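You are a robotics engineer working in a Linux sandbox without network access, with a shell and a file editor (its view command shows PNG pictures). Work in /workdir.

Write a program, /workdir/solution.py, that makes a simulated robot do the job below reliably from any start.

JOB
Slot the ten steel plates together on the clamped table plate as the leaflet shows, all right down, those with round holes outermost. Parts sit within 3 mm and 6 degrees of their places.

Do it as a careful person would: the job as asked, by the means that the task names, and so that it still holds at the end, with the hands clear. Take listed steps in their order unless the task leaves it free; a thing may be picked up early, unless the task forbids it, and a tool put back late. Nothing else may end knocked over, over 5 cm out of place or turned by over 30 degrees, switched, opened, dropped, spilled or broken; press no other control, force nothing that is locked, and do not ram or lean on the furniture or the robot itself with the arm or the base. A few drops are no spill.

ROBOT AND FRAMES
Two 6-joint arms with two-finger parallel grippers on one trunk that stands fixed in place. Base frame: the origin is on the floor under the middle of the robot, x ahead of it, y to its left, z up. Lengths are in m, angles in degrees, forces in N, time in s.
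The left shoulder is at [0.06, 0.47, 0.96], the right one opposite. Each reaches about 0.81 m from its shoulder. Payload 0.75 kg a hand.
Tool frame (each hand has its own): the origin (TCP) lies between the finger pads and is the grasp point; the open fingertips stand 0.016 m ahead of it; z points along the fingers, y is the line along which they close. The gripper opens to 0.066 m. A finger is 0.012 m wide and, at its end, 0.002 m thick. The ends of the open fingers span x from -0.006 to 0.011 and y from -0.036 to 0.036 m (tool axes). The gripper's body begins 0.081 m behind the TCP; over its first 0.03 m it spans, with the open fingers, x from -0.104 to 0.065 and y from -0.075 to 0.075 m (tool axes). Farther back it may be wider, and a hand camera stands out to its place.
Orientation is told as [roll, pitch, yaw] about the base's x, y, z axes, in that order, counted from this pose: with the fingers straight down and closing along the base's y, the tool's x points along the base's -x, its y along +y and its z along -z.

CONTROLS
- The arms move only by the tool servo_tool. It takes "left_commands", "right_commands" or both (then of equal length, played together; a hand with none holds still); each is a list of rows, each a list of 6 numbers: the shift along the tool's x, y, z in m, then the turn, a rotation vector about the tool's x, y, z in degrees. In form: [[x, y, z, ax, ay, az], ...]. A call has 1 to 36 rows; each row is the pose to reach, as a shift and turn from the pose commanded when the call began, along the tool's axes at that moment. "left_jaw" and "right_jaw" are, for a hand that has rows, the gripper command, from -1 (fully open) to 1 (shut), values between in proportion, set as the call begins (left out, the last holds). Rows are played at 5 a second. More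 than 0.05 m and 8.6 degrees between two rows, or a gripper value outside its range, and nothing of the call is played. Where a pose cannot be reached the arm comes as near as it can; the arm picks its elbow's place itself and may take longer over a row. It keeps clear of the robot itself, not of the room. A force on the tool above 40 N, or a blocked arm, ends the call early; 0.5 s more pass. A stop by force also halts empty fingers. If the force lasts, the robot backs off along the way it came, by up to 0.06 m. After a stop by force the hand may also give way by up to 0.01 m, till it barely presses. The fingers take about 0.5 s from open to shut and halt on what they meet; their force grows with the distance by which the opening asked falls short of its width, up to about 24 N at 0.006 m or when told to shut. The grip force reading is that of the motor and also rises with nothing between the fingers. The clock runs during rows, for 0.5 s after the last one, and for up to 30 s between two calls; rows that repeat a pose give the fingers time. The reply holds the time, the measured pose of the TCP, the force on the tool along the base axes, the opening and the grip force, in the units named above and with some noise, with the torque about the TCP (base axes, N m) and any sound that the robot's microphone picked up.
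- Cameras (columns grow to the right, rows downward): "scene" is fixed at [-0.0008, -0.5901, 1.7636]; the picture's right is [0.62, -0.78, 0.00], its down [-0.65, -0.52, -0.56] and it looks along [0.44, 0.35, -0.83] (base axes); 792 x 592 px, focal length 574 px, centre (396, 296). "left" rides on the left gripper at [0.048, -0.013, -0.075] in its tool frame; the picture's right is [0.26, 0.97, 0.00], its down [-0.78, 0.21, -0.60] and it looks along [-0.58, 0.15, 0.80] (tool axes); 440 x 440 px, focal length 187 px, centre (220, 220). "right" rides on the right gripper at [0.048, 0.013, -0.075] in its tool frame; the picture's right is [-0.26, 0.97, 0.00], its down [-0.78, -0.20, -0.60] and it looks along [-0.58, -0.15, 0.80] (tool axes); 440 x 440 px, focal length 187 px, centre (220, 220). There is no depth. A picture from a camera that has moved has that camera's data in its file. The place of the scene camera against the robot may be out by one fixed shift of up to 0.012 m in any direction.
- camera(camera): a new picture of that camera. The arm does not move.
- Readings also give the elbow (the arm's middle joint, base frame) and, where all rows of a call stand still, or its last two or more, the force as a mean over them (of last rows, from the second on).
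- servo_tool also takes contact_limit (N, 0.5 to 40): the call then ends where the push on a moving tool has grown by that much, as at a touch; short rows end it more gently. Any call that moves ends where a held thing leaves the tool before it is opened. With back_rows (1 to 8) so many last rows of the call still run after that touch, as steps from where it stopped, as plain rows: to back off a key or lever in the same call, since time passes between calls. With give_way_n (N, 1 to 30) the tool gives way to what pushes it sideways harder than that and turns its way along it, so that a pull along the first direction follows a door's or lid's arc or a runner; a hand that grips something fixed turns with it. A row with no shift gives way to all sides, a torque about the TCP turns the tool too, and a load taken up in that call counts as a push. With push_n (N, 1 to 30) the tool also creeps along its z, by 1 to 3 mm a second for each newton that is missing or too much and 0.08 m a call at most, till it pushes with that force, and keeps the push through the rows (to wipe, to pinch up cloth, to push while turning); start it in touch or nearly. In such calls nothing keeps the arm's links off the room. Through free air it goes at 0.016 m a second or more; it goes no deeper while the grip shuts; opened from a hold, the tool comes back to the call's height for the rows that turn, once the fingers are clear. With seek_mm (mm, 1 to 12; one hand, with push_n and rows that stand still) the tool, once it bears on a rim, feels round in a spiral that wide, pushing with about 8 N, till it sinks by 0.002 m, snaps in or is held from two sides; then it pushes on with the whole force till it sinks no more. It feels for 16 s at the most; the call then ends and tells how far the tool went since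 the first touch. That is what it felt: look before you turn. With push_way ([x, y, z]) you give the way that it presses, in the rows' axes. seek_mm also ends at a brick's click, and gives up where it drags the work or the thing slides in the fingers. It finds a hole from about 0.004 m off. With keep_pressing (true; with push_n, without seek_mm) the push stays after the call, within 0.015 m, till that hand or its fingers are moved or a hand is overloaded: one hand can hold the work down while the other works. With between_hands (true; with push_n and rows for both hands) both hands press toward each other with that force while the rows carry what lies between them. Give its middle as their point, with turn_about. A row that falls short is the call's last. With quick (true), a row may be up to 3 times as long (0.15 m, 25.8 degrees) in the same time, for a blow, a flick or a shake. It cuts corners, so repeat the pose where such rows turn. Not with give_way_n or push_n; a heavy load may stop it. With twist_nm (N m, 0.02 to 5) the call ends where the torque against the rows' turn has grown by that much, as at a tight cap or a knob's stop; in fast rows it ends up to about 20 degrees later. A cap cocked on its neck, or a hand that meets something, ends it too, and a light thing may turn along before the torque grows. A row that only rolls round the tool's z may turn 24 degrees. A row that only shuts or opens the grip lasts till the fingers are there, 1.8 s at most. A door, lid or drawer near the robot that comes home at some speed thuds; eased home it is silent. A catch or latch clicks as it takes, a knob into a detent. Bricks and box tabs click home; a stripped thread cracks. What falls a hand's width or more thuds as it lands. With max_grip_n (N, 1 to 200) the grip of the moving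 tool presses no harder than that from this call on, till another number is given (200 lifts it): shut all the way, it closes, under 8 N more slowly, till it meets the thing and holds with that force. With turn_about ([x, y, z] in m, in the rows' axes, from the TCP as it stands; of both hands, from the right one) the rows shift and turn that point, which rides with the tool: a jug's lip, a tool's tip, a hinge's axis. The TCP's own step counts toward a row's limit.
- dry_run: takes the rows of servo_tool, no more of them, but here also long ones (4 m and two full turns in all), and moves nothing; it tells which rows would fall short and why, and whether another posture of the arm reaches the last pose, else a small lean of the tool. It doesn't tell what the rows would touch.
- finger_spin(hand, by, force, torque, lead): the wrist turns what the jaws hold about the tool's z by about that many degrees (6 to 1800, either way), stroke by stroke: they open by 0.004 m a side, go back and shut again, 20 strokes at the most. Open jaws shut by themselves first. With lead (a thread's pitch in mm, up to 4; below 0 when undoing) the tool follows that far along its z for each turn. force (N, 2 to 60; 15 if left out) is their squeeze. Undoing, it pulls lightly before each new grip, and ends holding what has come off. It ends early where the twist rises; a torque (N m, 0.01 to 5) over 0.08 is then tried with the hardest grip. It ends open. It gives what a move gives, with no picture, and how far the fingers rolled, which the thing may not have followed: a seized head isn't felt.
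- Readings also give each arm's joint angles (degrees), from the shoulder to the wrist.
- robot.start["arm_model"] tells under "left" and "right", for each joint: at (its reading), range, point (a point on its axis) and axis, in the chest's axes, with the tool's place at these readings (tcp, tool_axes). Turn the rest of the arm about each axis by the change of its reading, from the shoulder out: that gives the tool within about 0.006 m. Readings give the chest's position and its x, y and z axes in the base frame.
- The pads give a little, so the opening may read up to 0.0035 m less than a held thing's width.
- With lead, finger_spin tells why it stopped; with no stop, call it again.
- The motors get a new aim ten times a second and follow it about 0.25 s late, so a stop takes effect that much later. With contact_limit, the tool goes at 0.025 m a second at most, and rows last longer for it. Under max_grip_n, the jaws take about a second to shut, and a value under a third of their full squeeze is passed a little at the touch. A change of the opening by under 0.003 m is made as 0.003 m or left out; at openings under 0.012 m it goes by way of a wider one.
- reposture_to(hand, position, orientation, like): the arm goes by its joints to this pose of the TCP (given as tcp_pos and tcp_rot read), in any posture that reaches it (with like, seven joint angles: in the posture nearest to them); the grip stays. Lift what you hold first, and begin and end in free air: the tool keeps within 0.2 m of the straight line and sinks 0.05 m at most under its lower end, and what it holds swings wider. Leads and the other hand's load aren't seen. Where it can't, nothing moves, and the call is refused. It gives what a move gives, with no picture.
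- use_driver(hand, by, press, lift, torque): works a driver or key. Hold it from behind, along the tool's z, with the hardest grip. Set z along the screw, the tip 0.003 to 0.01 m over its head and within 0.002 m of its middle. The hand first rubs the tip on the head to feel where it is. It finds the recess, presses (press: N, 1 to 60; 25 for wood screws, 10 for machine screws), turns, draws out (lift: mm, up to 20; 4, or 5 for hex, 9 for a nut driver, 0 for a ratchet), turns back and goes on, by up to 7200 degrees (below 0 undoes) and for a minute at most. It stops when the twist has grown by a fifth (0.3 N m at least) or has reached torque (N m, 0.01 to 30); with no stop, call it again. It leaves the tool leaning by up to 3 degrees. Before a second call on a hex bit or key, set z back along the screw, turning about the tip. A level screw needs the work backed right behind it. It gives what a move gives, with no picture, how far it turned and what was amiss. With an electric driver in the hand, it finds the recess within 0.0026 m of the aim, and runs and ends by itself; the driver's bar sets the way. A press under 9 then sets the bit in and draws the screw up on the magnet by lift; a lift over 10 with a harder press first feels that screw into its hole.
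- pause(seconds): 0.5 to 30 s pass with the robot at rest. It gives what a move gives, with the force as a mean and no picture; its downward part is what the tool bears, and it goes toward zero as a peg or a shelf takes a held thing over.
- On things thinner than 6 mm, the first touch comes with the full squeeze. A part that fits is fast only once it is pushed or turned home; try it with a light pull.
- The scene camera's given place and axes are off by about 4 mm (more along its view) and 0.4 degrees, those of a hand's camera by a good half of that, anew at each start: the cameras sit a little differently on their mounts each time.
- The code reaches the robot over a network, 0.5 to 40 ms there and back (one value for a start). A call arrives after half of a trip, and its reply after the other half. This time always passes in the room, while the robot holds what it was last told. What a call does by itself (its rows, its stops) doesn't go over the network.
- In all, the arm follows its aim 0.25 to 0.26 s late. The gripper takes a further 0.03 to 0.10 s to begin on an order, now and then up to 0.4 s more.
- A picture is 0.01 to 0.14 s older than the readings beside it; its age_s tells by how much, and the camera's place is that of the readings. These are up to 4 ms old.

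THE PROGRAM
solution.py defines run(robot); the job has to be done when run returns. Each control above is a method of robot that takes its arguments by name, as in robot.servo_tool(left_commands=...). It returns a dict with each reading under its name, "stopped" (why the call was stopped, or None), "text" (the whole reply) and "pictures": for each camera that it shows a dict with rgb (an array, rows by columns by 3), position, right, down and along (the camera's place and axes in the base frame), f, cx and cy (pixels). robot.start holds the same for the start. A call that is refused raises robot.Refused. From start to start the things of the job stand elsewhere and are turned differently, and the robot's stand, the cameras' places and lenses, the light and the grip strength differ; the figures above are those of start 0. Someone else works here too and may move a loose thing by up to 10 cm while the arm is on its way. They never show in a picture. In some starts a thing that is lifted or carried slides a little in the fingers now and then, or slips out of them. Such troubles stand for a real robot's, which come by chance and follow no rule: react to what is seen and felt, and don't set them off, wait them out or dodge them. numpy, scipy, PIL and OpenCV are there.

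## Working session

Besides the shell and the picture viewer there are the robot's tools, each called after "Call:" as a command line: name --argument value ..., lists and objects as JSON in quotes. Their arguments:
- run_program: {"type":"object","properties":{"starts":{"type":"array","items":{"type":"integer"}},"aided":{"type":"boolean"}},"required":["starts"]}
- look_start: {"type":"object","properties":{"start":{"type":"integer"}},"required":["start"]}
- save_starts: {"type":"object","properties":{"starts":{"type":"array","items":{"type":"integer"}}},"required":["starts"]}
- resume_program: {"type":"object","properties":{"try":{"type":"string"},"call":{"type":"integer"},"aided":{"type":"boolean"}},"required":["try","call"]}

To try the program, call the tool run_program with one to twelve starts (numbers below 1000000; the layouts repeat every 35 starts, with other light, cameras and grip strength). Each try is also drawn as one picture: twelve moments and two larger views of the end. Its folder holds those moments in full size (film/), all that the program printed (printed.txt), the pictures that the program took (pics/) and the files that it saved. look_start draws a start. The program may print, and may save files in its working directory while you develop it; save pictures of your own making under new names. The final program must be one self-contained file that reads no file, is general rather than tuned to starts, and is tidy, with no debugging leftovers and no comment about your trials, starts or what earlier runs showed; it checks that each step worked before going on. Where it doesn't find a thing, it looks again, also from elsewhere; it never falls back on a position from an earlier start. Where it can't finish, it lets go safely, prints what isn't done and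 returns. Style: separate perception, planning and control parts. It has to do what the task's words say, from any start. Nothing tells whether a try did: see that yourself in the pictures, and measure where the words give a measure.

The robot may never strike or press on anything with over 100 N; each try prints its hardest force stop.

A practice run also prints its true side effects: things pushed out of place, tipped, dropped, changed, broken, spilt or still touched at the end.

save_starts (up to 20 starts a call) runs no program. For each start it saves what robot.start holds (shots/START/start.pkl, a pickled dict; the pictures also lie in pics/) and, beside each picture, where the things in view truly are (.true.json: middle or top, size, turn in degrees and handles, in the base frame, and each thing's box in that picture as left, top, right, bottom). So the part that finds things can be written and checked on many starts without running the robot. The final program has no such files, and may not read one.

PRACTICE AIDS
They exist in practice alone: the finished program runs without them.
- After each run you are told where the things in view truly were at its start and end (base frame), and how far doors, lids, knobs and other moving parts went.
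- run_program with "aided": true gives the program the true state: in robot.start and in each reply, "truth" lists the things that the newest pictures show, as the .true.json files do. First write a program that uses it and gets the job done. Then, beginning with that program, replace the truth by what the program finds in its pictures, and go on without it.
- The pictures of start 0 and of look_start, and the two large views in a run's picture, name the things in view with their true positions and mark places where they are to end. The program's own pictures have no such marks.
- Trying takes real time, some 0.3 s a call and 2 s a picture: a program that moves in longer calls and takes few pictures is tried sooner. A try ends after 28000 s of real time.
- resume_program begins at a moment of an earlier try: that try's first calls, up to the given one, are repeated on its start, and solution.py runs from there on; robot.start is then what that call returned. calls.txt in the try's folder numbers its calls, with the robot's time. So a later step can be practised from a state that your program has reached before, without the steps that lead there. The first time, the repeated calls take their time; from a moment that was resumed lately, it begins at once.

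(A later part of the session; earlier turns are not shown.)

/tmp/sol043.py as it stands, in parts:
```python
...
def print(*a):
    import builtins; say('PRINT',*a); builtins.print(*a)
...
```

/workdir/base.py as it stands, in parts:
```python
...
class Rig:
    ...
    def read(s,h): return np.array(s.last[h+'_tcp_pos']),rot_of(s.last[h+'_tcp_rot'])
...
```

```bash
cd /workdir; cat src/c_arm.py; cat lg.sh; ./lg.sh 046_start13 1 70
```

```text
# ======================================================================================
# Control: one arm, with its sag, its friction and the error of its readings
# ======================================================================================
FINGERS_DOWN = pose(axes=np.diag([-1.0, 1.0, -1.0]))
JOINTS = [0, 1, 3, 4, 5, 6]
OPEN = 0.066
STRETCHED, BENT, WELL_BENT = 29, 36, 50
SHOULDER, ELBOW = 1, 2


class Trouble(Exception):
    """A step did not work."""


class DeadEnd(Trouble):
    """A step did not work, and trying it again would only do harm."""


def tool_pose(reply, hand):
    axes = Rotation.from_euler('xyz', reply[hand + '_tcp_rot'], degrees=True).as_matrix()
    return pose(reply[hand + '_tcp_pos'], axes) @ FINGERS_DOWN


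class Kinematics:
    def __init__(self, model, chest):
        self.rest = np.radians(model['at'])[JOINTS]
        self.limits = np.radians(model['range'])[JOINTS]
        self.points = apply(chest, np.array(model['point'])[JOINTS])
        axes = np.array(model['axis'])[JOINTS] @ chest[:3, :3].T
        self.axes = axes / np.linalg.norm(axes, axis=1, keepdims=True)
        self.tool = chest @ pose(model['tcp'], Rotation.from_matrix(np.array(model['tool_axes']).T).as_matrix())
        self.shoulder, self.wrist = self.points[1], apply(inverse(self.tool), self.points[4])
        self.links = np.linalg.norm([self.points[2] - self.shoulder, self.points[4] - self.points[2]], axis=1)
        self.zeros = self.rest[1:3] - self.bends(self.tool)

    def bends(self, tool):
        """The upper arm's angle from upright and the elbow's bend that bring the wrist behind this tool pose."""
        (upper, fore), way = self.links, apply(tool, self.wrist) - self.shoulder
        bend = np.arccos(np.clip((way @ way - upper ** 2 - fore ** 2) / (2 * upper * fore), -1, 1))
        rise = np.arctan2(fore * np.sin(bend), upper + fore * np.cos(bend))
        return np.array([np.arctan2(np.hypot(*way[:2]), way[2]) - rise, bend])

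    def posture(self, tool):
        """The joint angles for a pose with the elbow up and the wrist bent down."""
        way, rest = apply(tool, self.wrist) - self.shoulder, self.points[4] - self.shoulder
        waist = self.rest[0] + (np.arctan2(way[1], way[0]) - np.arctan2(rest[1], rest[0])) * self.axes[0, 2]
        angles = np.r_[waist, self.bends(tool) + self.zeros, 0, 1, 0]
        angles[5] = difference(self.forward(angles)[0], tool)[5] * np.sign(self.axes[5] @ self.tool[:3, 2])
        angles = self.solve(tool, angles)[0]
        if np.sin(angles[4]) < 0:
            angles[3:] = angles[3] + np.pi, -angles[4], angles[5] + np.pi
        return (angles + np.pi) % (2 * np.pi) - np.pi

    def forward(self, angles):
        """The tool's pose, its Jacobian and the joints' places."""
        turns = Rotation.from_rotvec(self.axes * (angles - self.rest)[:, None]).as_matrix()
        chain, axes, points = np.eye(4), [], []
        for rotation, axis, point in zip(turns, self.axes, self.points):
            axes.append(chain[:3, :3] @ axis)
            points.append(apply(chain, point))
            chain = chain @ pose(point - rotation @ point, rotation)
        tool, axes, points = chain @ self.tool, np.array(axes), np.array(points)
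        return tool, np.vstack([np.cross(axes, tool[:3, 3] - points).T, axes.T]), points

    def solve(self, target, angles, resting=()):
        """Joint angles for a pose, near the given ones, and how far (m) they miss it. Resting joints stay."""
        angles, scale = np.array(angles), np.repeat([1, 0.05 if resting else 0.2], 3)
        for _ in range(40):
            tool, jacobian, _ = self.forward(angles)
            error = (difference(tool, target).reshape(2, 3) @ tool[:3, :3].T).ravel() * scale
            if np.linalg.norm(error) < 1e-5:
                break
            jacobian = jacobian * scale[:, None] * [joint not in resting for joint in range(6)]
            step = np.linalg.solve(jacobian.T @ jacobian + 2e-5 * np.eye(6), jacobian.T @ error)
            angles += step * min(1, 0.5 / np.abs(step).max())
            angles[2] = max(angles[2], 16 * DEG)
        return angles, np.linalg.norm(error)


class ReadingError:
    """Learns from pictures how far the tool truly is from where it is read (a Gaussian process)."""

    def __init__(self):
        self.places, self.errors, self.noises = [], [], []

    @staticmethod
    def place(reading, load):
        return np.r_[reading[:3, 3] / 0.25, reading[:3, :3].ravel() / 1.3, load / 6]

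    @staticmethod
    def kernel(a, b):
        gap = np.linalg.norm(a[:, None] - b, axis=2)
        return (np.kron(np.ones_like(gap), spread(11, 2.2)) + np.kron(np.exp(-gap ** 2 / 2), spread(3, 1.2))
                + np.kron(np.exp(-gap / 0.4), spread(1.2, 0.4)))

    def add(self, reading, load, true, covariance):
        axes = np.kron(np.eye(2), true[:3, :3])
        self.places.append(self.place(reading, load))
        self.errors.append(np.r_[true[:3, 3] - reading[:3, 3],
                                 Rotation.from_matrix(true[:3, :3] @ reading[:3, :3].T).as_rotvec()])
        self.noises.append(axes @ covariance @ axes.T)

    def at(self, reading, load):
        """The error (room axes) expected at a reading, and its covariance."""
        here = self.place(reading, load)[None]
        own = self.kernel(here, here)
        if not self.places:
            return np.zeros(6), own
        places = np.array(self.places)
        ages = np.arange(len(places))[::-1]
        near = np.argsort(np.linalg.norm(places - here, axis=1) + 0.002 * ages)[:14]
        known = self.kernel(places[near], places[near])
        for k, index in enumerate(near):
            known[6 * k:6 * k + 6, 6 * k:6 * k + 6] += self.noises[index] + spread(0.6, 0.25) * min(ages[index], 2)
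        cross = self.kernel(here, places[near])
        gain = np.linalg.solve(known, cross.T).T
        return gain @ np.array(self.errors)[near].ravel(), own - gain @ cross.T

    @staticmethod
    def applied(reading, error):
        return pose(reading[:3, 3] + error[:3], Rotation.from_rotvec(error[3:]).as_matrix() @ reading[:3, :3])


class Arm:
    """Loads are lists of (force on the tool in room axes, where it acts in tool axes)."""
    STIFFNESS = np.array([60.0, 188.0, 270.0, 55.0, 60.0, 20.0])
    FRICTION = np.array([0.13, 0.10, 0.12, 0.08, 0.17, 0.15]) * DEG
    RUBBING = np.array([1.0, 1.0, 0.8, 0.6, 0.65, 1.0])
    LEARNING = np.array([0.35, 0.35, 0.1, 0.2, 0.1, 0.2])
    SHOULDER_MARGIN, MOST_LAG = 2.5 * DEG, 3.78 * DEG

    def __init__(self, robot, hand):
        start = robot.start
        self.robot, self.hand, self.reply = robot, hand, start
        self.side = 1 if hand == 'left' else -1
        chest = pose(start['chest position'], np.array(start['chest axes']).T)
        self.kinematics = Kinematics(start['arm_model'][hand], chest)
        self.error = ReadingError()
        self.command, self.opening = self.reading, self.width
        self.loads = []
        self.lag_bias = np.zeros((2, 6))

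    @property
    def reading(self):
        return tool_pose(self.reply, self.hand)

    @property
    def width(self):
        return self.reply[self.hand + '_width']

    @property
    def angles(self):
        return self.kinematics.solve(self.reading, np.radians(self.reply[self.hand + '_joint angles'])[JOINTS])[0]

    @property
    def load(self):
        return -sum(force[2] for force, _ in self.loads)

    def believed(self):
        """The tool's true pose as far as it is known, and the covariance of that in tool axes."""
        error, covariance = self.error.at(self.reading, self.load)
        tool = self.error.applied(self.reading, error)
        axes = np.kron(np.eye(2), tool[:3, :3])
        return tool, axes.T @ covariance @ axes

    @property
    def tool(self):
        return self.believed()[0]

    def reading_for(self, tool):
        return self.error.applied(tool, -self.error.at(tool, self.load)[0])

    def bends(self, tool):
        return self.kinematics.bends(self.reading_for(tool)) + self.kinematics.zeros

    def reaches(self, tool, bend=BENT):
        """Whether the arm reaches a pose with its elbow bent by at least so many degrees."""
        shoulder, elbow = self.bends(tool)
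        return shoulder <= self.kinematics.limits[1, 1] - self.SHOULDER_MARGIN and elbow >= bend * DEG

    def wrist_room(self, tool, roll=180):
        """Degrees to spare before the wrist nears its limits or its stretched-out posture, or the forearm this roll."""
        wrist, limits = self.kinematics.posture(self.reading_for(tool))[3:] / DEG, self.kinematics.limits[3:] / DEG
        room = np.minimum(wrist - limits[:, 0], limits[:, 1] - wrist) - (8, 8, 3)
        return min(*room, wrist[1] - 13, roll - abs(wrist[0]))

    def at_ease(self, tool, bend=BENT):
        return self.reaches(tool, bend) and self.wrist_room(tool) > 0

    def lags(self, angles, loads):
        """How far each joint stays from its command while it turns forward (row 0) and backward (row 1)."""
        tool, jacobian, points = self.kinematics.forward(angles)
        wrist = -np.cross(jacobian[3:].T, points[4] - points)[:, 2]
        own = (wrist * (0, 6.1, 3.0, 0, 0, 0) - jacobian[2] * (0, 3.5, 2.6, 1.6, 1.1, 0)) / self.STIFFNESS
        wrench = sum((np.r_[force, np.cross(tool[:3, :3] @ point, force)] for force, point in loads), np.zeros(6))
        sag = own + wrench @ jacobian / self.STIFFNESS
        friction = self.RUBBING * (self.FRICTION + 0.36 * np.abs(own) + 0.31 * np.abs(sag))
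        return np.array([sag - friction, sag + friction]) + self.lag_bias

    def call(self, control, command, **arguments):
        try:
            self.reply = control(**arguments)
        except self.robot.Refused as refusal:
            raise Trouble('a move of the %s arm was refused: %s' % (self.hand, refusal))
        self.command = command
        if self.reply['stopped']:
            self.command = self.kinematics.forward(self.angles - self.lags(self.angles, self.loads).mean(0))[0]
            raise Trouble('the %s arm was stopped: %s' % (self.hand, self.reply['stopped']))

    def send(self, commands, jaw=None, **options):
        """Play commanded poses; steps too long for one row are split."""
        poses = [self.command]
        for command in commands:
            start = poses[-1]
            step = difference(start, command)
            count = int(np.ceil(max(np.linalg.norm(step[:3]) / 0.045, np.linalg.norm(step[3:]) / (7.5 * DEG), 1)))
            poses += [between(start, command, (k + 1) / count) for k in range(count)]
        if jaw is not None:
            self.opening, options[self.hand + '_jaw'] = jaw, float(np.clip(1 - 2 * jaw / OPEN, -1, 1))
        for first in range(1, len(poses), 36):
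            self.play(poses[first:first + 36], **options)

    def play(self, poses, **options):
        """One call. A plate that comes loose from the open fingers ends it early, but is no reason to stop."""
        rows = [(difference(self.command, p) / np.array([1, 1, 1, DEG, DEG, DEG])).tolist() for p in poses]
        try:
            self.call(self.robot.servo_tool, poses[-1], **{self.hand + '_commands': rows}, **options)
        except Trouble as trouble:
            loosened = re.search(r'row (\d+).*left the tool', str(trouble))
            if not (loosened and self.opening):
                raise
            self.send(poses[int(loosened[1]) - 1:])

    def track(self, path, loads, resting, **options):
        """Run along joint waypoints, one to a row, with each joint's lag taken up in advance."""
        previous = self.angles
        forward, backward = self.lags(previous, self.loads)
        lag = previous - self.kinematics.solve(self.command, previous)[0]
        state = np.clip((lag - forward) / np.maximum(backward - forward, 0.05 * DEG), -0.5, 1.5)
        way, commands = np.zeros(6), []
        for row, angles in enumerate(path[:1] + path):
            moving = np.abs(angles - previous) > 0.04 * DEG
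            way = np.where(moving, np.sign(angles - previous), way)
            previous = np.where(moving & (row > 0), angles, previous)
            state = np.where(way == 0, state, way < 0)
            for joint in resting:
                state[joint] = np.clip(state[joint if ELBOW in resting else ELBOW], 0.25, 0.8)
            share = min(row / min(len(path), 4), 1)
            forward, backward = (1 - share) * self.lags(angles, self.loads) + share * self.lags(angles, loads)
            lag = forward + state * np.maximum(backward - forward, 0.05 * DEG)
            commands.append(self.kinematics.forward(previous - lag)[0])
        self.loads = loads
        self.send(commands + commands[-1:] * 2, **options)
        return way

    def joint_path(self, tools, speed, resting):
        """Joint waypoints through true tool poses at a speed in m/s, along straight lines unless joints rest."""
        here, path = self.reading, [self.angles]
        for goal in map(self.reading_for, tools):
            step = difference(here, goal)
            count = int(np.ceil(max(np.linalg.norm(step[:3]), 0.2 * np.linalg.norm(step[3:]), 1e-6) / (0.2 * speed)))
            for share in [1] if resting else np.arange(1, count + 1) / count:
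                angles, miss = self.kinematics.solve(between(here, goal, share), path[-1], resting)
                if miss > 0.004:
                    raise Trouble('the %s arm does not reach that far' % self.hand)
                path += list(np.linspace(path[-1], angles, 1 + (count if resting else 1))[1:])
            here = goal
        return path[1:]

    def move(self, *tools, speed=0.08, loads=None, free=True, resting=(), **options):
        """Move through true tool poses. In free air, what is left over improves the model of the lags."""
        path = self.joint_path(tools, speed, resting)
        if loads is not None:
            path += path[-1:] * (4 - len(path))
        way = self.track(path, self.loads if loads is None else loads, resting, **options)
        if free:
            left_over = np.clip(self.angles - path[-1], -0.5 * DEG, 0.5 * DEG)
            self.lag_bias += self.LEARNING * left_over * np.array([way > 0, way < 0])

    def nudge(self, tool):
        """Add what is missing to the command, the shoulder left at rest, so that friction gives way in the end."""
        angles = self.angles
        goal = self.kinematics.solve(self.reading_for(tool), angles, [SHOULDER])[0]
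        step = np.clip(goal - angles, -0.4 * DEG, 0.4 * DEG)
        self.send([self.kinematics.forward(self.kinematics.solve(self.command, angles)[0] + step)[0]] * 2)

    def can_raise(self, loads):
        """Whether the shoulder's motor is strong enough to raise these loads from here."""
        return (self.lags(self.angles, loads) - self.lag_bias)[1, SHOULDER] < self.MOST_LAG

    def swing(self, tool):
        """Go to a pose in free air by the joints."""
        goal = self.reading_for(tool)
        like = np.insert(np.degrees(self.kinematics.posture(goal)), 2, 0)
        orientation = Rotation.from_matrix((goal @ FINGERS_DOWN)[:3, :3]).as_euler('xyz', degrees=True)
        self.call(self.robot.reposture_to, goal, hand=self.hand, position=goal[:3, 3].tolist(),
                  orientation=orientation.tolist(), like=like.tolist())

    def wheel(self, tool):
        """Go to a far-turned pose with all joints turning evenly and bearing their loads."""
        self.track(list(np.linspace(self.angles, self.kinematics.posture(self.reading_for(tool)), 32)), self.loads, ())

    def set_jaw(self, width, **options):
        self.send([self.command] * 5, jaw=width, **options)
#!/bin/bash
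# lg.sh run_start from to : condensed log after the first injection
awk '/INJECT/{f=1} f' runs/$1/log.txt | grep -v "^    0.17 .*74[0-9]\.[0-9 ]\]\|^    0.17 .*750\.\|^    0.27 .* 3[01][0-9]\.\|surprise\|nudge\|> retreat\|^left_\|^right_\|> take_stock\|> find_pl\|> straighten\|FAULT" | sed -e 's/ off \[[^]]*\]//' -e 's/ tabs \[\[.*\]\]//' | cut -c1-150 | sed -n "$2,$3p"
INJECT drop [0.62 0.17 0.82] 1.459605159612028
PRINT Looking again, since injected drop
> let_go c39
   go l [-0.6 -0.1  0.6 -0.1  0.   0.1] q [ 16.  60.  30.  33.  79. 102.] F [23.8, -7.4, -0.3] w 0.0129
SURVEY True table [-9.2  1.3 -2.1  0.   0.   0.1]
    0.27 False  [635.3 165.3 763. ] yaw 86.9 holes 0.04 [0.59 0.47 0.41 0.58 0.48 0.   0.  ]
    0.17 False  [ 578.4 -414.8  751.8] yaw -0.4 holes 0.14 [0.   0.   0.   0.   0.49 0.51 0.37]
    0.17 True  [ 578.4 -368.7  751.2] yaw 179.8 holes 0.48 [0.   0.   0.   0.   0.54 0.53 0.42]
SURVEY True table [-9.2  1.3 -2.1  0.   0.   0.1]
    0.27 False  [635.3 165.3 763. ] yaw 86.9 holes 0.04 [0.59 0.47 0.41 0.58 0.48 0.   0.  ]
    0.17 False  [ 578.4 -414.8  751.8] yaw -0.4 holes 0.14 [0.   0.   0.   0.   0.49 0.51 0.37]
    0.17 True  [ 578.4 -368.7  751.2] yaw 179.8 holes 0.48 [0.   0.   0.   0.   0.54 0.53 0.42]
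=== plate [0.63 0.17 0.76] to [0.6  0.01 0.75] call 73
> reach_for c73
   go l [-0.9 -0.4 -1.6  0.2  0.4 -0.2] q [18. 61. 35. 29. 70. 95.] F [-18.8, 5.8, 1.6] w 0.02
      plate moved [0.1 0.2 0.2 0.  0.1 0.1] sup [0.76] ERR [-0.9  0.9  0.1] yaw 0.0 tilt 3.7/4
   go l [ 0.5  0.5  0.8  0.1 -0.1  0.1] q [18. 62. 37. 29. 68. 93.] F [5.0, -2.4, 3.2] w 0.02
      plate moved [-0.   0.2  0.4  0.1 -0.1  0. ] sup [0.77] ERR [-1.   0.9  0.5] yaw 0.0 tilt 3.8/4
   go l [-0.4  0.6 -1.4  0.   0.3 -0. ] q [18. 64. 36. 30. 69. 94.] F [-20.8, 6.2, 1.0] w 0.02
> close_on c79
#25 c81 GLANCE [-0.   0.   0.1 -0.5  0.  -0.1] sup 0.76
> carry c81
   go l [ 0.7  0.4 -4.1  0.1  0.3 -0. ] q [18. 65. 29. 29. 76. 98.] F [-2.6, 0.9, -9.5] w 0.0037
#26 c83 GLANCE [  2.1  -0.1 -15.9   0.1  -4.   -0.2] sup 0.50
   go l [ 2.9 -0.3 10.3 -0.3 -0.4  0.4] q [18. 63. 35. 30. 71. 95.] F [21.3, -6.0, 1.0] w 0.0033
> let_go c84
> withdraw c85
   go l [ 0.4  0.  -4.   0.2  0.3  0.1] q [18. 62. 30. 29. 76. 98.] F [-3.9, 1.1, -5.1] w 0.0174
PRINT Looking again, since a plate slid in the left hand
   go l [-0.1  0.  -0.1  0.1  0.2  0. ] q [ 18.  60.  29.  28.  78. 100.] F [1.2, -0.5, -3.7] w 0.0174
SURVEY True table [-9.2  1.3 -2.1  0.   0.   0.1]
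    0.27 False  [635.4 166.4 763. ] yaw 87.2 holes 0.03 [0.57 0.46 0.42 0.57 0.49 0.   0.  ]
    0.17 False  [ 578.6 -322.9  751.1] yaw 179.9 holes 0.13 [0.   0.   0.   0.   0.48 0.46 0.41]
    0.17 False  [ 578.5 -415.3  752. ] yaw 179.8 holes 0.15 [0.   0.   0.   0.   0.49 0.48 0.4 ]
    0.17 True  [ 578.5 -369.   751.3] yaw -0.1 holes 0.49 [0.   0.   0.   0.   0.54 0.54 0.44]
SURVEY True table [-9.2  1.3 -2.1  0.   0.   0.1]
    0.27 False  [635.4 166.4 763. ] yaw 87.2 holes 0.03 [0.57 0.46 0.42 0.57 0.49 0.   0.  ]
    0.17 False  [ 578.6 -322.9  751.1] yaw 179.9 holes 0.13 [0.   0.   0.   0.   0.48 0.46 0.41]
    0.17 False  [ 578.5 -415.3  752. ] yaw 179.8 holes 0.15 [0.   0.   0.   0.   0.49 0.48 0.4 ]
    0.17 True  [ 578.5 -369.   751.3] yaw -0.1 holes 0.49 [0.   0.   0.   0.   0.54 0.54 0.44]
=== plate [0.63 0.17 0.76] to [0.6  0.01 0.75] call 119
> reach_for c119
   go l [-2.   0.2 -0.9  0.2  0.4 -0. ] q [18. 60. 37. 29. 69. 94.] F [-19.6, 6.6, 0.8] w 0.02
      plate moved [ 0.1  0.1  0.3 -0.  -0.   0.1] sup [0.68] ERR [-0.7  0.1  0.2] yaw 0.3 tilt 3.8/4
   go l [-2.8 -0.3  0.3  0.1  0.5 -0.2] q [18. 62. 37. 29. 68. 94.] F [-18.6, 6.7, 1.4] w 0.02
      plate moved [-0.  -0.   0.2  0.  -0.   0. ] sup [0.65] ERR [-0.7  0.   0.4] yaw 0.3 tilt 3.8/4
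   go l [-0.5 -0.1 -1.6  0.3  0.2  0.2] q [18. 64. 37. 30. 68. 94.] F [-19.4, 5.8, 1.1] w 0.02
> close_on c125
#39 c127 GLANCE [ 0.1  0.  -0.  -0.   0.  -0.1] sup 0.74
> carry c127
   go l [ -0.7   0.8 -10.7  -0.    0.6  -0.2] q [18. 65. 30. 29. 75. 98.] F [1.2, -1.7, -11.0] w 0.0037
#40 c129 GLANCE [ 0.7 -0.   0.4  0.   0.9  0.1] sup 0.75
   go l [-0.1 -0.2 -3.5 -0.   0.2 -0.1] q [ 18.  66.  21.  28.  83. 102.] F [-1.2, 0.0, -9.3] w 0.0037
#41 c131 GLANCE [ 0.5 -0.   0.5 -0.1  0.5  0.1] sup 0.76
   go l [ 0.7 -1.2  2.4 -0.2 -0.2 -0. ] q [ 26.  66.  19.  27.  76. 109.] F [-12.1, 4.6, -4.9] w 0.0037
   go l [-1.2 -0.1 -0.7 -0.1 -0.3  0.1] q [ 34.  65.  25.  23.  62. 114.] F [1.2, 0.0, -3.0] w 0.0037
      plate moved [ 0.2 -0.1  0.2 -0.2 -0.2 -0.1] sup [0.72 0.57] ERR [1.1 0.4 0.3] yaw 0.1 tilt 15.3/15
> set_down c136
   go l [ 2.2 -1.9  8.1 -0.7 -0.5  0. ] q [ 34.  64.  36.  25.  51. 108.] F [6.5, -4.1, -1.4] w 0.0037
      plate moved [-0.1 -0.1 -0.1 -0.2  0.1 -0.1] sup [0.76 0.59] ERR [-0.4  0.1 -0. ] yaw 0.0 tilt 18.2/18
   go l [ 3.6 -2.3 10.3 -0.6 -0.8 -0. ] q [ 34.  64.  38.  25.  48. 107.] F [5.5, -3.9, -1.1] w 0.0037
> creep c140
   go l [-0.5  1.5 -3.5  0.3 -0.1  0.3] q [ 35.  64.  42.  25.  45. 106.] F [7.3, -4.5, -2.1] w 0.0037
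> drag_in c143
> creep c143
> creep c143
   go l [ 0.7  1.7 -1.6  0.2 -0.   0.3] q [ 35.  64.  42.  26.  44. 105.] F [-9.7, 7.4, 3.1] w 0.0037
      plate moved [-0.1 -0.2 -0.3 -0.4  0.1 -0.1] sup [0.73 0.64] ERR [ 0.6  0.3 -0. ] yaw -0.0 tilt 20.0/20
> let_go c146
> stand_up c147
```

```bash
cd /workdir; ./lg.sh 046_start13 70 400 | grep -n "INJECT\|PRINT\|===\|SURVEY\|0.27 " | head -60; cat runs/046_start13/printed.txt | head -30
```

```text
7:=== plate [0.49 0.31 0.75] to [0.55 0.01 0.75] call 155
22:INJECT drop [0.52 0.18 0.84] 6.106856755924692
23:PRINT Looking again, since injected drop
26:SURVEY False table [-9.2  1.3 -2.1  0.   0.   0.1]
29:SURVEY True table [-9.2  1.3 -2.1  0.   0.   0.1]
30:    0.27 False  [467.5 155.7 741.7] yaw 83.9 holes 0.01 [0.39 0.57 0.55 0.45 0.   0.36 0.  ]
34:=== plate [0.46 0.16 0.74] to [0.55 0.01 0.75] call 203
54:PRINT Looking again, since the left arm was stopped: stopped in row 21 (left hand): the held thing left the tool; the commanded pose is now the measur
56:SURVEY False table [-9.2  1.3 -2.1  0.   0.   0.1]
58:SURVEY False table [-9.2  1.3 -2.1  0.   0.   0.1]
60:SURVEY False table [-9.2  1.3 -2.1  0.   0.   0.1]
62:SURVEY False table [-9.2  1.3 -2.1  0.   0.   0.1]
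64:SURVEY False table [-9.2  1.3 -2.1  0.   0.   0.1]
66:SURVEY False table [-9.2  1.3 -2.1  0.   0.   0.1]
68:=== plate [0.55 0.31 0.75] to [0.55 0.01 0.75] call 283
102:PRINT Not done: 8 plates are not slotted in, and 0 are not right down.
Looking again, since injected drop
Looking again, since a plate slid in the left hand
Looking again, since injected drop
Looking again, since the left arm was stopped: stopped in row 21 (left hand): the held thing left the tool; the commanded pose is now the measured one
Not done: 8 plates are not slotted in, and 0 are not right down.
```

```bash
cd /workdir; ./lg.sh 046_start13 103 140; grep -n "SURVEY" -A6 runs/046_start13/log.txt | tail -16 | cut -c1-170
```

```text
=== plate [0.46 0.16 0.74] to [0.55 0.01 0.75] call 203
> pick_up c203
> reach_for c203
   go l [ 0.3  1.2  0.8  0.1 -0.   0.1] q [ 39.  43.  78.   0.  61. -57.] F [2.6, -1.2, 4.0] w 0.0659
      plate moved [-0.1  0.2 -0.3 -0.1 -0.3  0.5] sup [0.61] ERR [ 1.   0.3 -0.2] yaw -0.4 tilt 90.2/90
   go l [-0.5  0.9 -0.4  0.2  0.1 -0.2] q [ 40.  45.  78.   0.  60. -57.] F [-3.1, 2.9, 3.5] w 0.0659
      plate moved [-0.  -0.  -0.1 -0.1 -0.1  0. ] sup [0.62] ERR [ 1.1  0.3 -0.2] yaw -0.5 tilt 90.1/90
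   go l [ 1.3 -0.6  9.5 -0.1 -0.3 -0.3] q [ 40.  46.  78.   0.  58. -57.] F [-1.5, 2.8, 15.4] w 0.0659
> close_on c209
#64 c211 GLANCE [ 0.1 -0.2  0.1 -0.1  0.1 -0. ] sup 0.61
> carry c211
   go l [-1.8 -0.7 -1.5  0.4  0.3  0.3] q [ 40.  43.  78.   0.  62. -57.] F [-1.8, 1.2, -10.2] w 0.0496
   go l [ 0.4 -0.4 -0.2 -0.1  0.1  0.1] q [ 39.  37.  75.   1.  70. -57.] F [1.5, -0.6, -9.2] w 0.0496
   go l [ 1.5 -1.5  2.4 -0.3 -0.2 -0. ] q [ 40.  37.  75.   1.  70. -57.] F [11.8, -10.6, -6.0] w 0.0496
   go l [-0.1  0.9  0.4  0.1 -0.2  0.3] q [ 31.  29.  58.   0.  94. -65.] F [1.8, -2.2, -8.1] w 0.0496
> offer c215
#65 c216 GLANCE [ 0.  -0.1 -0.   0.   0.   0.2] sup 0.69
> turn_over c216
   go l [-0.2  0.9  0.6  0.   0.   0. ] q [ 31.  29.  58.   0.  94. -65.] F [-4.1, 3.3, -3.9] w 0.0496
   STOPPED call 218 time_s: 610.5
PRINT Looking again, since the left arm was stopped: stopped in row 21 (left hand): the held thing left the tool; the commanded pose is now the measur
> let_go c218
SURVEY False table [-9.2  1.3 -2.1  0.   0.   0.1]
    0.17 False  [ 578.  -415.5  751.4] yaw -0.4 holes 0.15 [0.   0.   0.   0.   0.5  0.49 0.37]
SURVEY False table [-9.2  1.3 -2.1  0.   0.   0.1]
    0.17 False  [ 578.  -415.4  751.5] yaw -0.4 holes 0.14 [0.   0.   0.   0.   0.49 0.49 0.38]
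SURVEY False table [-9.2  1.3 -2.1  0.   0.   0.1]
    0.17 False  [ 578.  -415.5  751.3] yaw -0.2 holes 0.12 [0.   0.   0.   0.   0.5  0.5  0.37 0.   0.32 0.   0.53 0.49 0.39]
SURVEY False table [-9.2  1.3 -2.1  0.   0.   0.1]
    0.17 False  [ 578.  -415.5  751.3] yaw -0.2 holes 0.12 [0.   0.   0.   0.   0.5  0.5  0.38 0.   0.32 0.   0.53 0.49 0.38]
SURVEY False table [-9.2  1.3 -2.1  0.   0.   0.1]
    0.17 False  [ 578.5 -415.2  751.1] yaw -0.2 holes 0.12 [0.   0.   0.   0.   0.5  0.5  0.37 0.   0.38 0.   0.53 0.49 0.38 0.   0.   0.   0.   0.4  
SURVEY False table [-9.2  1.3 -2.1  0.   0.   0.1]
    0.17 False  [ 578.4 -415.2  751.1] yaw -0.2 holes 0.12 [0.   0.   0.   0.   0.5  0.5  0.37 0.   0.36 0.   0.54 0.49 0.38 0.   0.   0.   0.   0.4  
=== plate [0.55 0.31 0.75] to [0.55 0.01 0.75] call 283
> reach_for c283
   go l [ 1.7  1.3 -0.9 -0.1  0.1  0.2] q [ 3. 41. 77. 38. 66. 75.] F [-0.2, 0.5, 3.7] w 0.02
      plate moved [ 0.   0.1 -0.6 -0.3 -0.   0. ] sup [0.55] ERR [0.9 0.7 1.4] yaw 0.1 tilt 1.3/7
--
344:SURVEY False table [-9.2  1.3 -2.1  0.   0.   0.1]
345-    0.27 False  [556.5 312.7 750. ] yaw 90.1 holes 0.20 [0.49 0.51 0.47 0.53 0.   0.   0.   0.48 0.4  0.52 0.   0.25 0.   0.39 0.46 0.47 0.45 0.19 0.   0.   0.  ]
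346-    0.27 True  [610.7 310.2 750. ] yaw 90.0 holes 0.29 [0.52 0.45 0.47 0.55 0.   0.   0.   0.54 0.43 0.57 0.   0.19 0.   0.46 0.41 0.52 0.53 0.   0.   0.   0.  ]
347-    0.17 True  [ 578.6 -369.1  750.7] yaw 179.9 holes 0.48 [0.   0.   0.   0.   0.54 0.54 0.45 0.   0.16 0.   0.63 0.55 0.44 0.   0.   0.   0.   0.44 0.47 0.52 0.66]
348-    0.17 True  [ 579.  -277.1  750.1] yaw -180.0 holes 0.46 [0.   0.   0.   0.   0.58 0.56 0.61 0.   0.13 0.   0.54 0.41 0.65 0.   0.   0.   0.   0.4  0.63 0.54 0.49]
349-    0.17 False  [ 578.5 -415.2  751.1] yaw -0.2 holes 0.12 [0.   0.   0.   0.   0.5  0.5  0.37 0.   0.38 0.   0.53 0.49 0.38 0.   0.   0.   0.   0.4  0.33 0.57 0.54]
350-    0.17 False  [ 578.6 -322.8  750.6] yaw -0.1 holes 0.11 [0.   0.   0.   0.   0.48 0.47 0.42 0.   0.02 0.   0.7  0.39 0.4  0.   0.   0.   0.   0.37 0.52 0.46 0.75]
--
353:SURVEY False table [-9.2  1.3 -2.1  0.   0.   0.1]
354-    0.27 False  [556.4 312.7 750.1] yaw 90.1 holes 0.21 [0.49 0.5  0.48 0.53 0.   0.   0.   0.48 0.41 0.52 0.   0.28 0.   0.39 0.45 0.47 0.45 0.18 0.   0.   0.  ]
355-    0.27 True  [610.5 310.3 750.2] yaw 90.0 holes 0.28 [0.52 0.45 0.48 0.56 0.   0.   0.   0.55 0.43 0.57 0.   0.22 0.   0.45 0.42 0.53 0.53 0.   0.   0.   0.  ]
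356-    0.17 True  [ 578.6 -369.1  750.7] yaw 179.9 holes 0.48 [0.   0.   0.   0.   0.54 0.54 0.45 0.   0.18 0.   0.62 0.55 0.44 0.   0.   0.   0.   0.43 0.46 0.53 0.66]
357-    0.17 True  [ 579.  -277.1  750.1] yaw -180.0 holes 0.46 [0.   0.   0.   0.   0.58 0.56 0.6  0.   0.14 0.   0.53 0.41 0.64 0.   0.   0.   0.   0.38 0.63 0.54 0.49]
358-    0.17 False  [ 578.4 -415.2  751.1] yaw -0.2 holes 0.12 [0.   0.   0.   0.   0.5  0.5  0.37 0.   0.36 0.   0.54 0.49 0.38 0.   0.   0.   0.   0.4  0.33 0.57 0.54]
359-    0.17 False  [ 578.6 -322.8  750.6] yaw -0.1 holes 0.11 [0.   0.   0.   0.   0.48 0.47 0.42 0.   0.01 0.   0.7  0.39 0.42 0.   0.   0.   0.   0.37 0.51 0.46 0.75]
```

```bash
cd /workdir; python3 - <<'E'
import glob,re
import numpy as np
H={'0.27':([],[]),'0.17':([],[])}
n=0;nf=0
for f in sorted(glob.glob('runs/0[34]*_start*/log.txt')):
    L=open(f).read().split('\n')
    idx=[i for i,l in enumerate(L) if l.startswith('SURVEY')]
    first=[i for i,l in enumerate(L) if l.startswith('=== ')]
    if not idx or not first: continue
    idx=[i for i in idx if i<first[0]]
    if not idx: continue
    i=idx[-1]; n+=1; nf+= len(idx)>1
    for l in L[i+1:i+11]:
        m=re.match(r'\s+(0\.\d7) (True|False).*holes ([\d.]+)',l)
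        if m: H[m[1]][m[2]=='True'].append(float(m[3]))
print(n,nf)
for k,(p,h) in H.items():
    print(k,'plain',np.percentile(p,[50,90,99,100]),'holed',np.percentile(h,[0,1,10,50]))
E
./lg.sh 046_start16 1 40
```

```text
107 6
0.27 plain [0.06  0.089 0.1   0.17 ] holed [0.24   0.4012 0.562  0.66  ]
0.17 plain [0.11 0.16 0.21 0.27] holed [0.26  0.3   0.382 0.53 ]
INJECT drop [ 0.58 -0.27  0.83] -0.15460038046115349
PRINT Looking again, since injected drop
> let_go c222
   go r [ 0.4 -0.7 -0.7 -0.4  0.1 -0.2] q [  27.   22.   97.  -19.   39. -138.] F [-0.1, -1.1, -5.8] w 0.0129
#65 c247 DROPPED VIEW 
SURVEY False table [-0.1  4.3 -7.7  0.   0.   0.1]
    0.17 False  [ 534.4 -400.1  751. ] yaw 0.0 holes 0.08 [0.   0.   0.   0.   0.31 0.44 0.18]
SURVEY False table [-0.1  4.3 -7.7  0.   0.   0.1]
    0.17 False  [587.5  92.7 757.5] yaw 0.0 holes 0.12 [0.43 0.52 0.5  0.63 0.17 0.   0.  ]
    0.17 False  [ 538.  -405.1  752.3] yaw 0.1 holes 0.07 [0.   0.   0.   0.   0.32 0.45 0.16]
#69 c256 DROPPED VIEW 
SURVEY False table [-0.1  4.3 -7.7  0.   0.   0.1]
    0.17 False  [587.6  92.6 753.3] yaw 0.0 holes 0.16 [0.49 0.58 0.49 0.64 0.25 0.   0.   0.54 0.43 0.06 0.19 0.  ]
SURVEY False table [-0.1  4.3 -7.7  0.   0.   0.1]
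    0.17 False  [577.5  92.8 758. ] yaw -0.0 holes 0.12 [0.39 0.6  0.54 0.74 0.32 0.   0.   0.44 0.51 0.08 0.24 0.  ]
    0.17 False  [577.9 -83.1 758.7] yaw -0.1 holes 0.06 [0.34 0.   0.   0.   0.36 0.53 0.69 0.11 0.25 0.42 0.58 0.  ]
#75 c270 DROPPED VIEW 
SURVEY False table [-0.1  4.3 -7.7  0.   0.   0.1]
    0.17 False  [577.5  92.7 757.5] yaw -0.0 holes 0.09 [0.39 0.62 0.53 0.73 0.28 0.   0.   0.45 0.5  0.08 0.22 0.   0.56 0.51 0.48 0.43 0.   0.   0. 
    0.17 False  [578.  -82.9 757. ] yaw -0.1 holes 0.08 [0.31 0.   0.   0.   0.37 0.6  0.66 0.09 0.29 0.42 0.63 0.   0.41 0.   0.   0.44 0.53 0.   0.4
SURVEY False table [-0.1  4.3 -7.7  0.   0.   0.1]
    0.17 False  [577.5  92.7 757.5] yaw -0.0 holes 0.10 [0.38 0.62 0.52 0.73 0.29 0.   0.   0.45 0.5  0.08 0.19 0.   0.55 0.54 0.48 0.43 0.   0.   0. 
    0.17 False  [578.2 -82.9 756.2] yaw -0.1 holes 0.10 [0.31 0.   0.   0.   0.37 0.62 0.67 0.1  0.29 0.43 0.64 0.   0.44 0.   0.   0.44 0.53 0.   0.5
=== plate [0.58 0.1  0.75] to [ 0.58 -0.07  0.75] call 290
PRINT Looking again, since a fallen plate is hemmed in or out of reach
#90 c311 DROPPED VIEW 
SURVEY False table [-0.1  4.3 -7.7  0.   0.   0.1]
    0.17 False  [577.8  92.6 756.3] yaw 0.1 holes 0.07 [0.37 0.67 0.52 0.72 0.26 0.   0.  ]
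SURVEY False table [-0.1  4.3 -7.7  0.   0.   0.1]
    0.17 False  [577.8  92.7 756.5] yaw -179.9 holes 0.07 [0.39 0.63 0.54 0.72 0.27 0.   0.  ]
    0.17 False STRAY [ 534.7 -402.3  751.4] yaw -0.1 holes 0.08 [0.   0.   0.   0.   0.31 0.46 0.15]
#94 c320 DROPPED VIEW 
SURVEY False table [-0.1  4.3 -7.7  0.   0.   0.1]
    0.17 False  [577.6  92.8 757.9] yaw 0.0 holes 0.11 [0.34 0.44 0.48 0.02 0.22 0.   0.   0.33 0.3  0.04 0.16 0.  ]
    0.17 False  [577.9 -83.1 758.3] yaw -0.1 holes 0.07 [0.34 0.   0.   0.   0.37 0.53 0.65 0.07 0.25 0.42 0.59 0.  ]
SURVEY False table [-0.1  4.3 -7.7  0.   0.   0.1]
    0.17 False  [577.8  92.7 756.2] yaw 0.2 holes 0.10 [0.37 0.63 0.5  0.62 0.26 0.   0.   0.42 0.47 0.1  0.34 0.  ]
    0.17 False  [577.9 -83.  758. ] yaw -0.1 holes 0.06 [0.34 0.   0.   0.   0.37 0.54 0.66 0.1  0.3  0.42 0.58 0.  ]
#100 c334 DROPPED VIEW 
SURVEY False table [-0.1  4.3 -7.7  0.   0.   0.1]
```

```bash
cd /workdir; cat t35.py; cat dbg.py | head -150
```

```text
exec(open('t31.py').read().split("def test")[0])
def test(name,j,mid,yaw,way,L=LONG):
    p=Plate(pose(mid)@turn('z',yaw)@turn('x',way)@shift(z=-HEIGHT/2),L); j.sight.plates.append(p)
    seat=T@turn('z',90*(L==LONG)); place=offer_place(T,seat)
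    f=lambda m: None if m is None else np.degrees(np.arcsin(m[0,2])).round()
    print(name,[(h.arm.hand,f(h.lifting_grip(p,place)),(lambda x: x and (f(x[0]),x[0][0,3].round(3),apply(x[1][-1],MIDDLE)))(h.haul_plan(p))) for h in j.hands])
test('a',scene([],[0.502,0.554,0.606]),(0.579,-0.004,0.756),85,-90)
test('a1',scene([],[0.502,0.554,0.606]),(0.606,0.006,0.756),98.3,-90)
test('a2',scene([],[0.502,0.554,0.606]),(0.58,0.011,0.756),90,-90)
test('a3',scene([],[0.502,0.554,0.606]),(0.625,0.011,0.756),90,90)
test('b',scene([0.605],[0.554,0.606]),(0.527,0.011,0.756),90,-90)
test('b1',scene([0.605],[0.554,0.606]),(0.566,0.0,0.758),97.3,-90)
test('b1',scene([0.605],[0.554,0.606]),(0.557,-0.01,0.758),95.9,-90)
test('b1',scene([0.605],[0.554,0.606]),(0.556,0.005,0.758),101.2,-90)
test('b2',scene([0.605],[0.554,0.606]),(0.576,0.011,0.756),90,90)
test('c',scene([0.605,0.555],[0.554]),(0.682,0.076,0.76),90,90)
test('d2',scene([0.605,0.555,0.655],[]),(0.526,0.011,0.756),90,90)
test('d3',scene([0.605,0.555,0.655],[]),(0.48,0.011,0.763),90,90)
test('d4',scene([0.605,0.555,0.655],[]),(0.508,0.0,0.763),97,90)
test('e',scene([0.605,0.555,0.655,0.505],[],[0,1,2,3]),(0.58,-0.03,0.806),0,90,SHORT)
test('e',scene([0.605,0.555,0.655,0.505],[],[0,1,2,3]),(0.58,0.03,0.806),0,90,SHORT)
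test('c2',scene([0.605,0.555],[0.554]),(0.632,0.073,0.759),90,-90)
test('c3',scene([0.605,0.555],[0.554]),(0.622,0.27,0.762),95,-90)
test('f',scene([0.605,0.555,0.655],[]),(0.433,0.007,0.742),90,-90)
def draw_fit(view, parts, solids, scale=2, lift=0.7):
    im=cv2.resize((255*(view.rgb/255.)**lift).astype(np.uint8),None,fx=scale,fy=scale,interpolation=cv2.INTER_CUBIC)
    cs,_=cv2.findContours(cv2.resize(view.hidden,None,fx=scale,fy=scale,interpolation=0),cv2.RETR_LIST,cv2.CHAIN_APPROX_SIMPLE)
    cv2.drawContours(im,cs,-1,(0,150,255),1)
    for p in parts:
        o=Outline(view,p,solids)
        if not len(o): continue
        px=o.drawn()[1]; s=o.support()
        for (u,v),w in zip((px+0.5)*scale,s):
            u=int(u);v=int(v); im[v:v+1+(scale>2),u:u+1+(scale>2)]=(0,255,0) if w>0.35 else (255,0,0)
    return im
```

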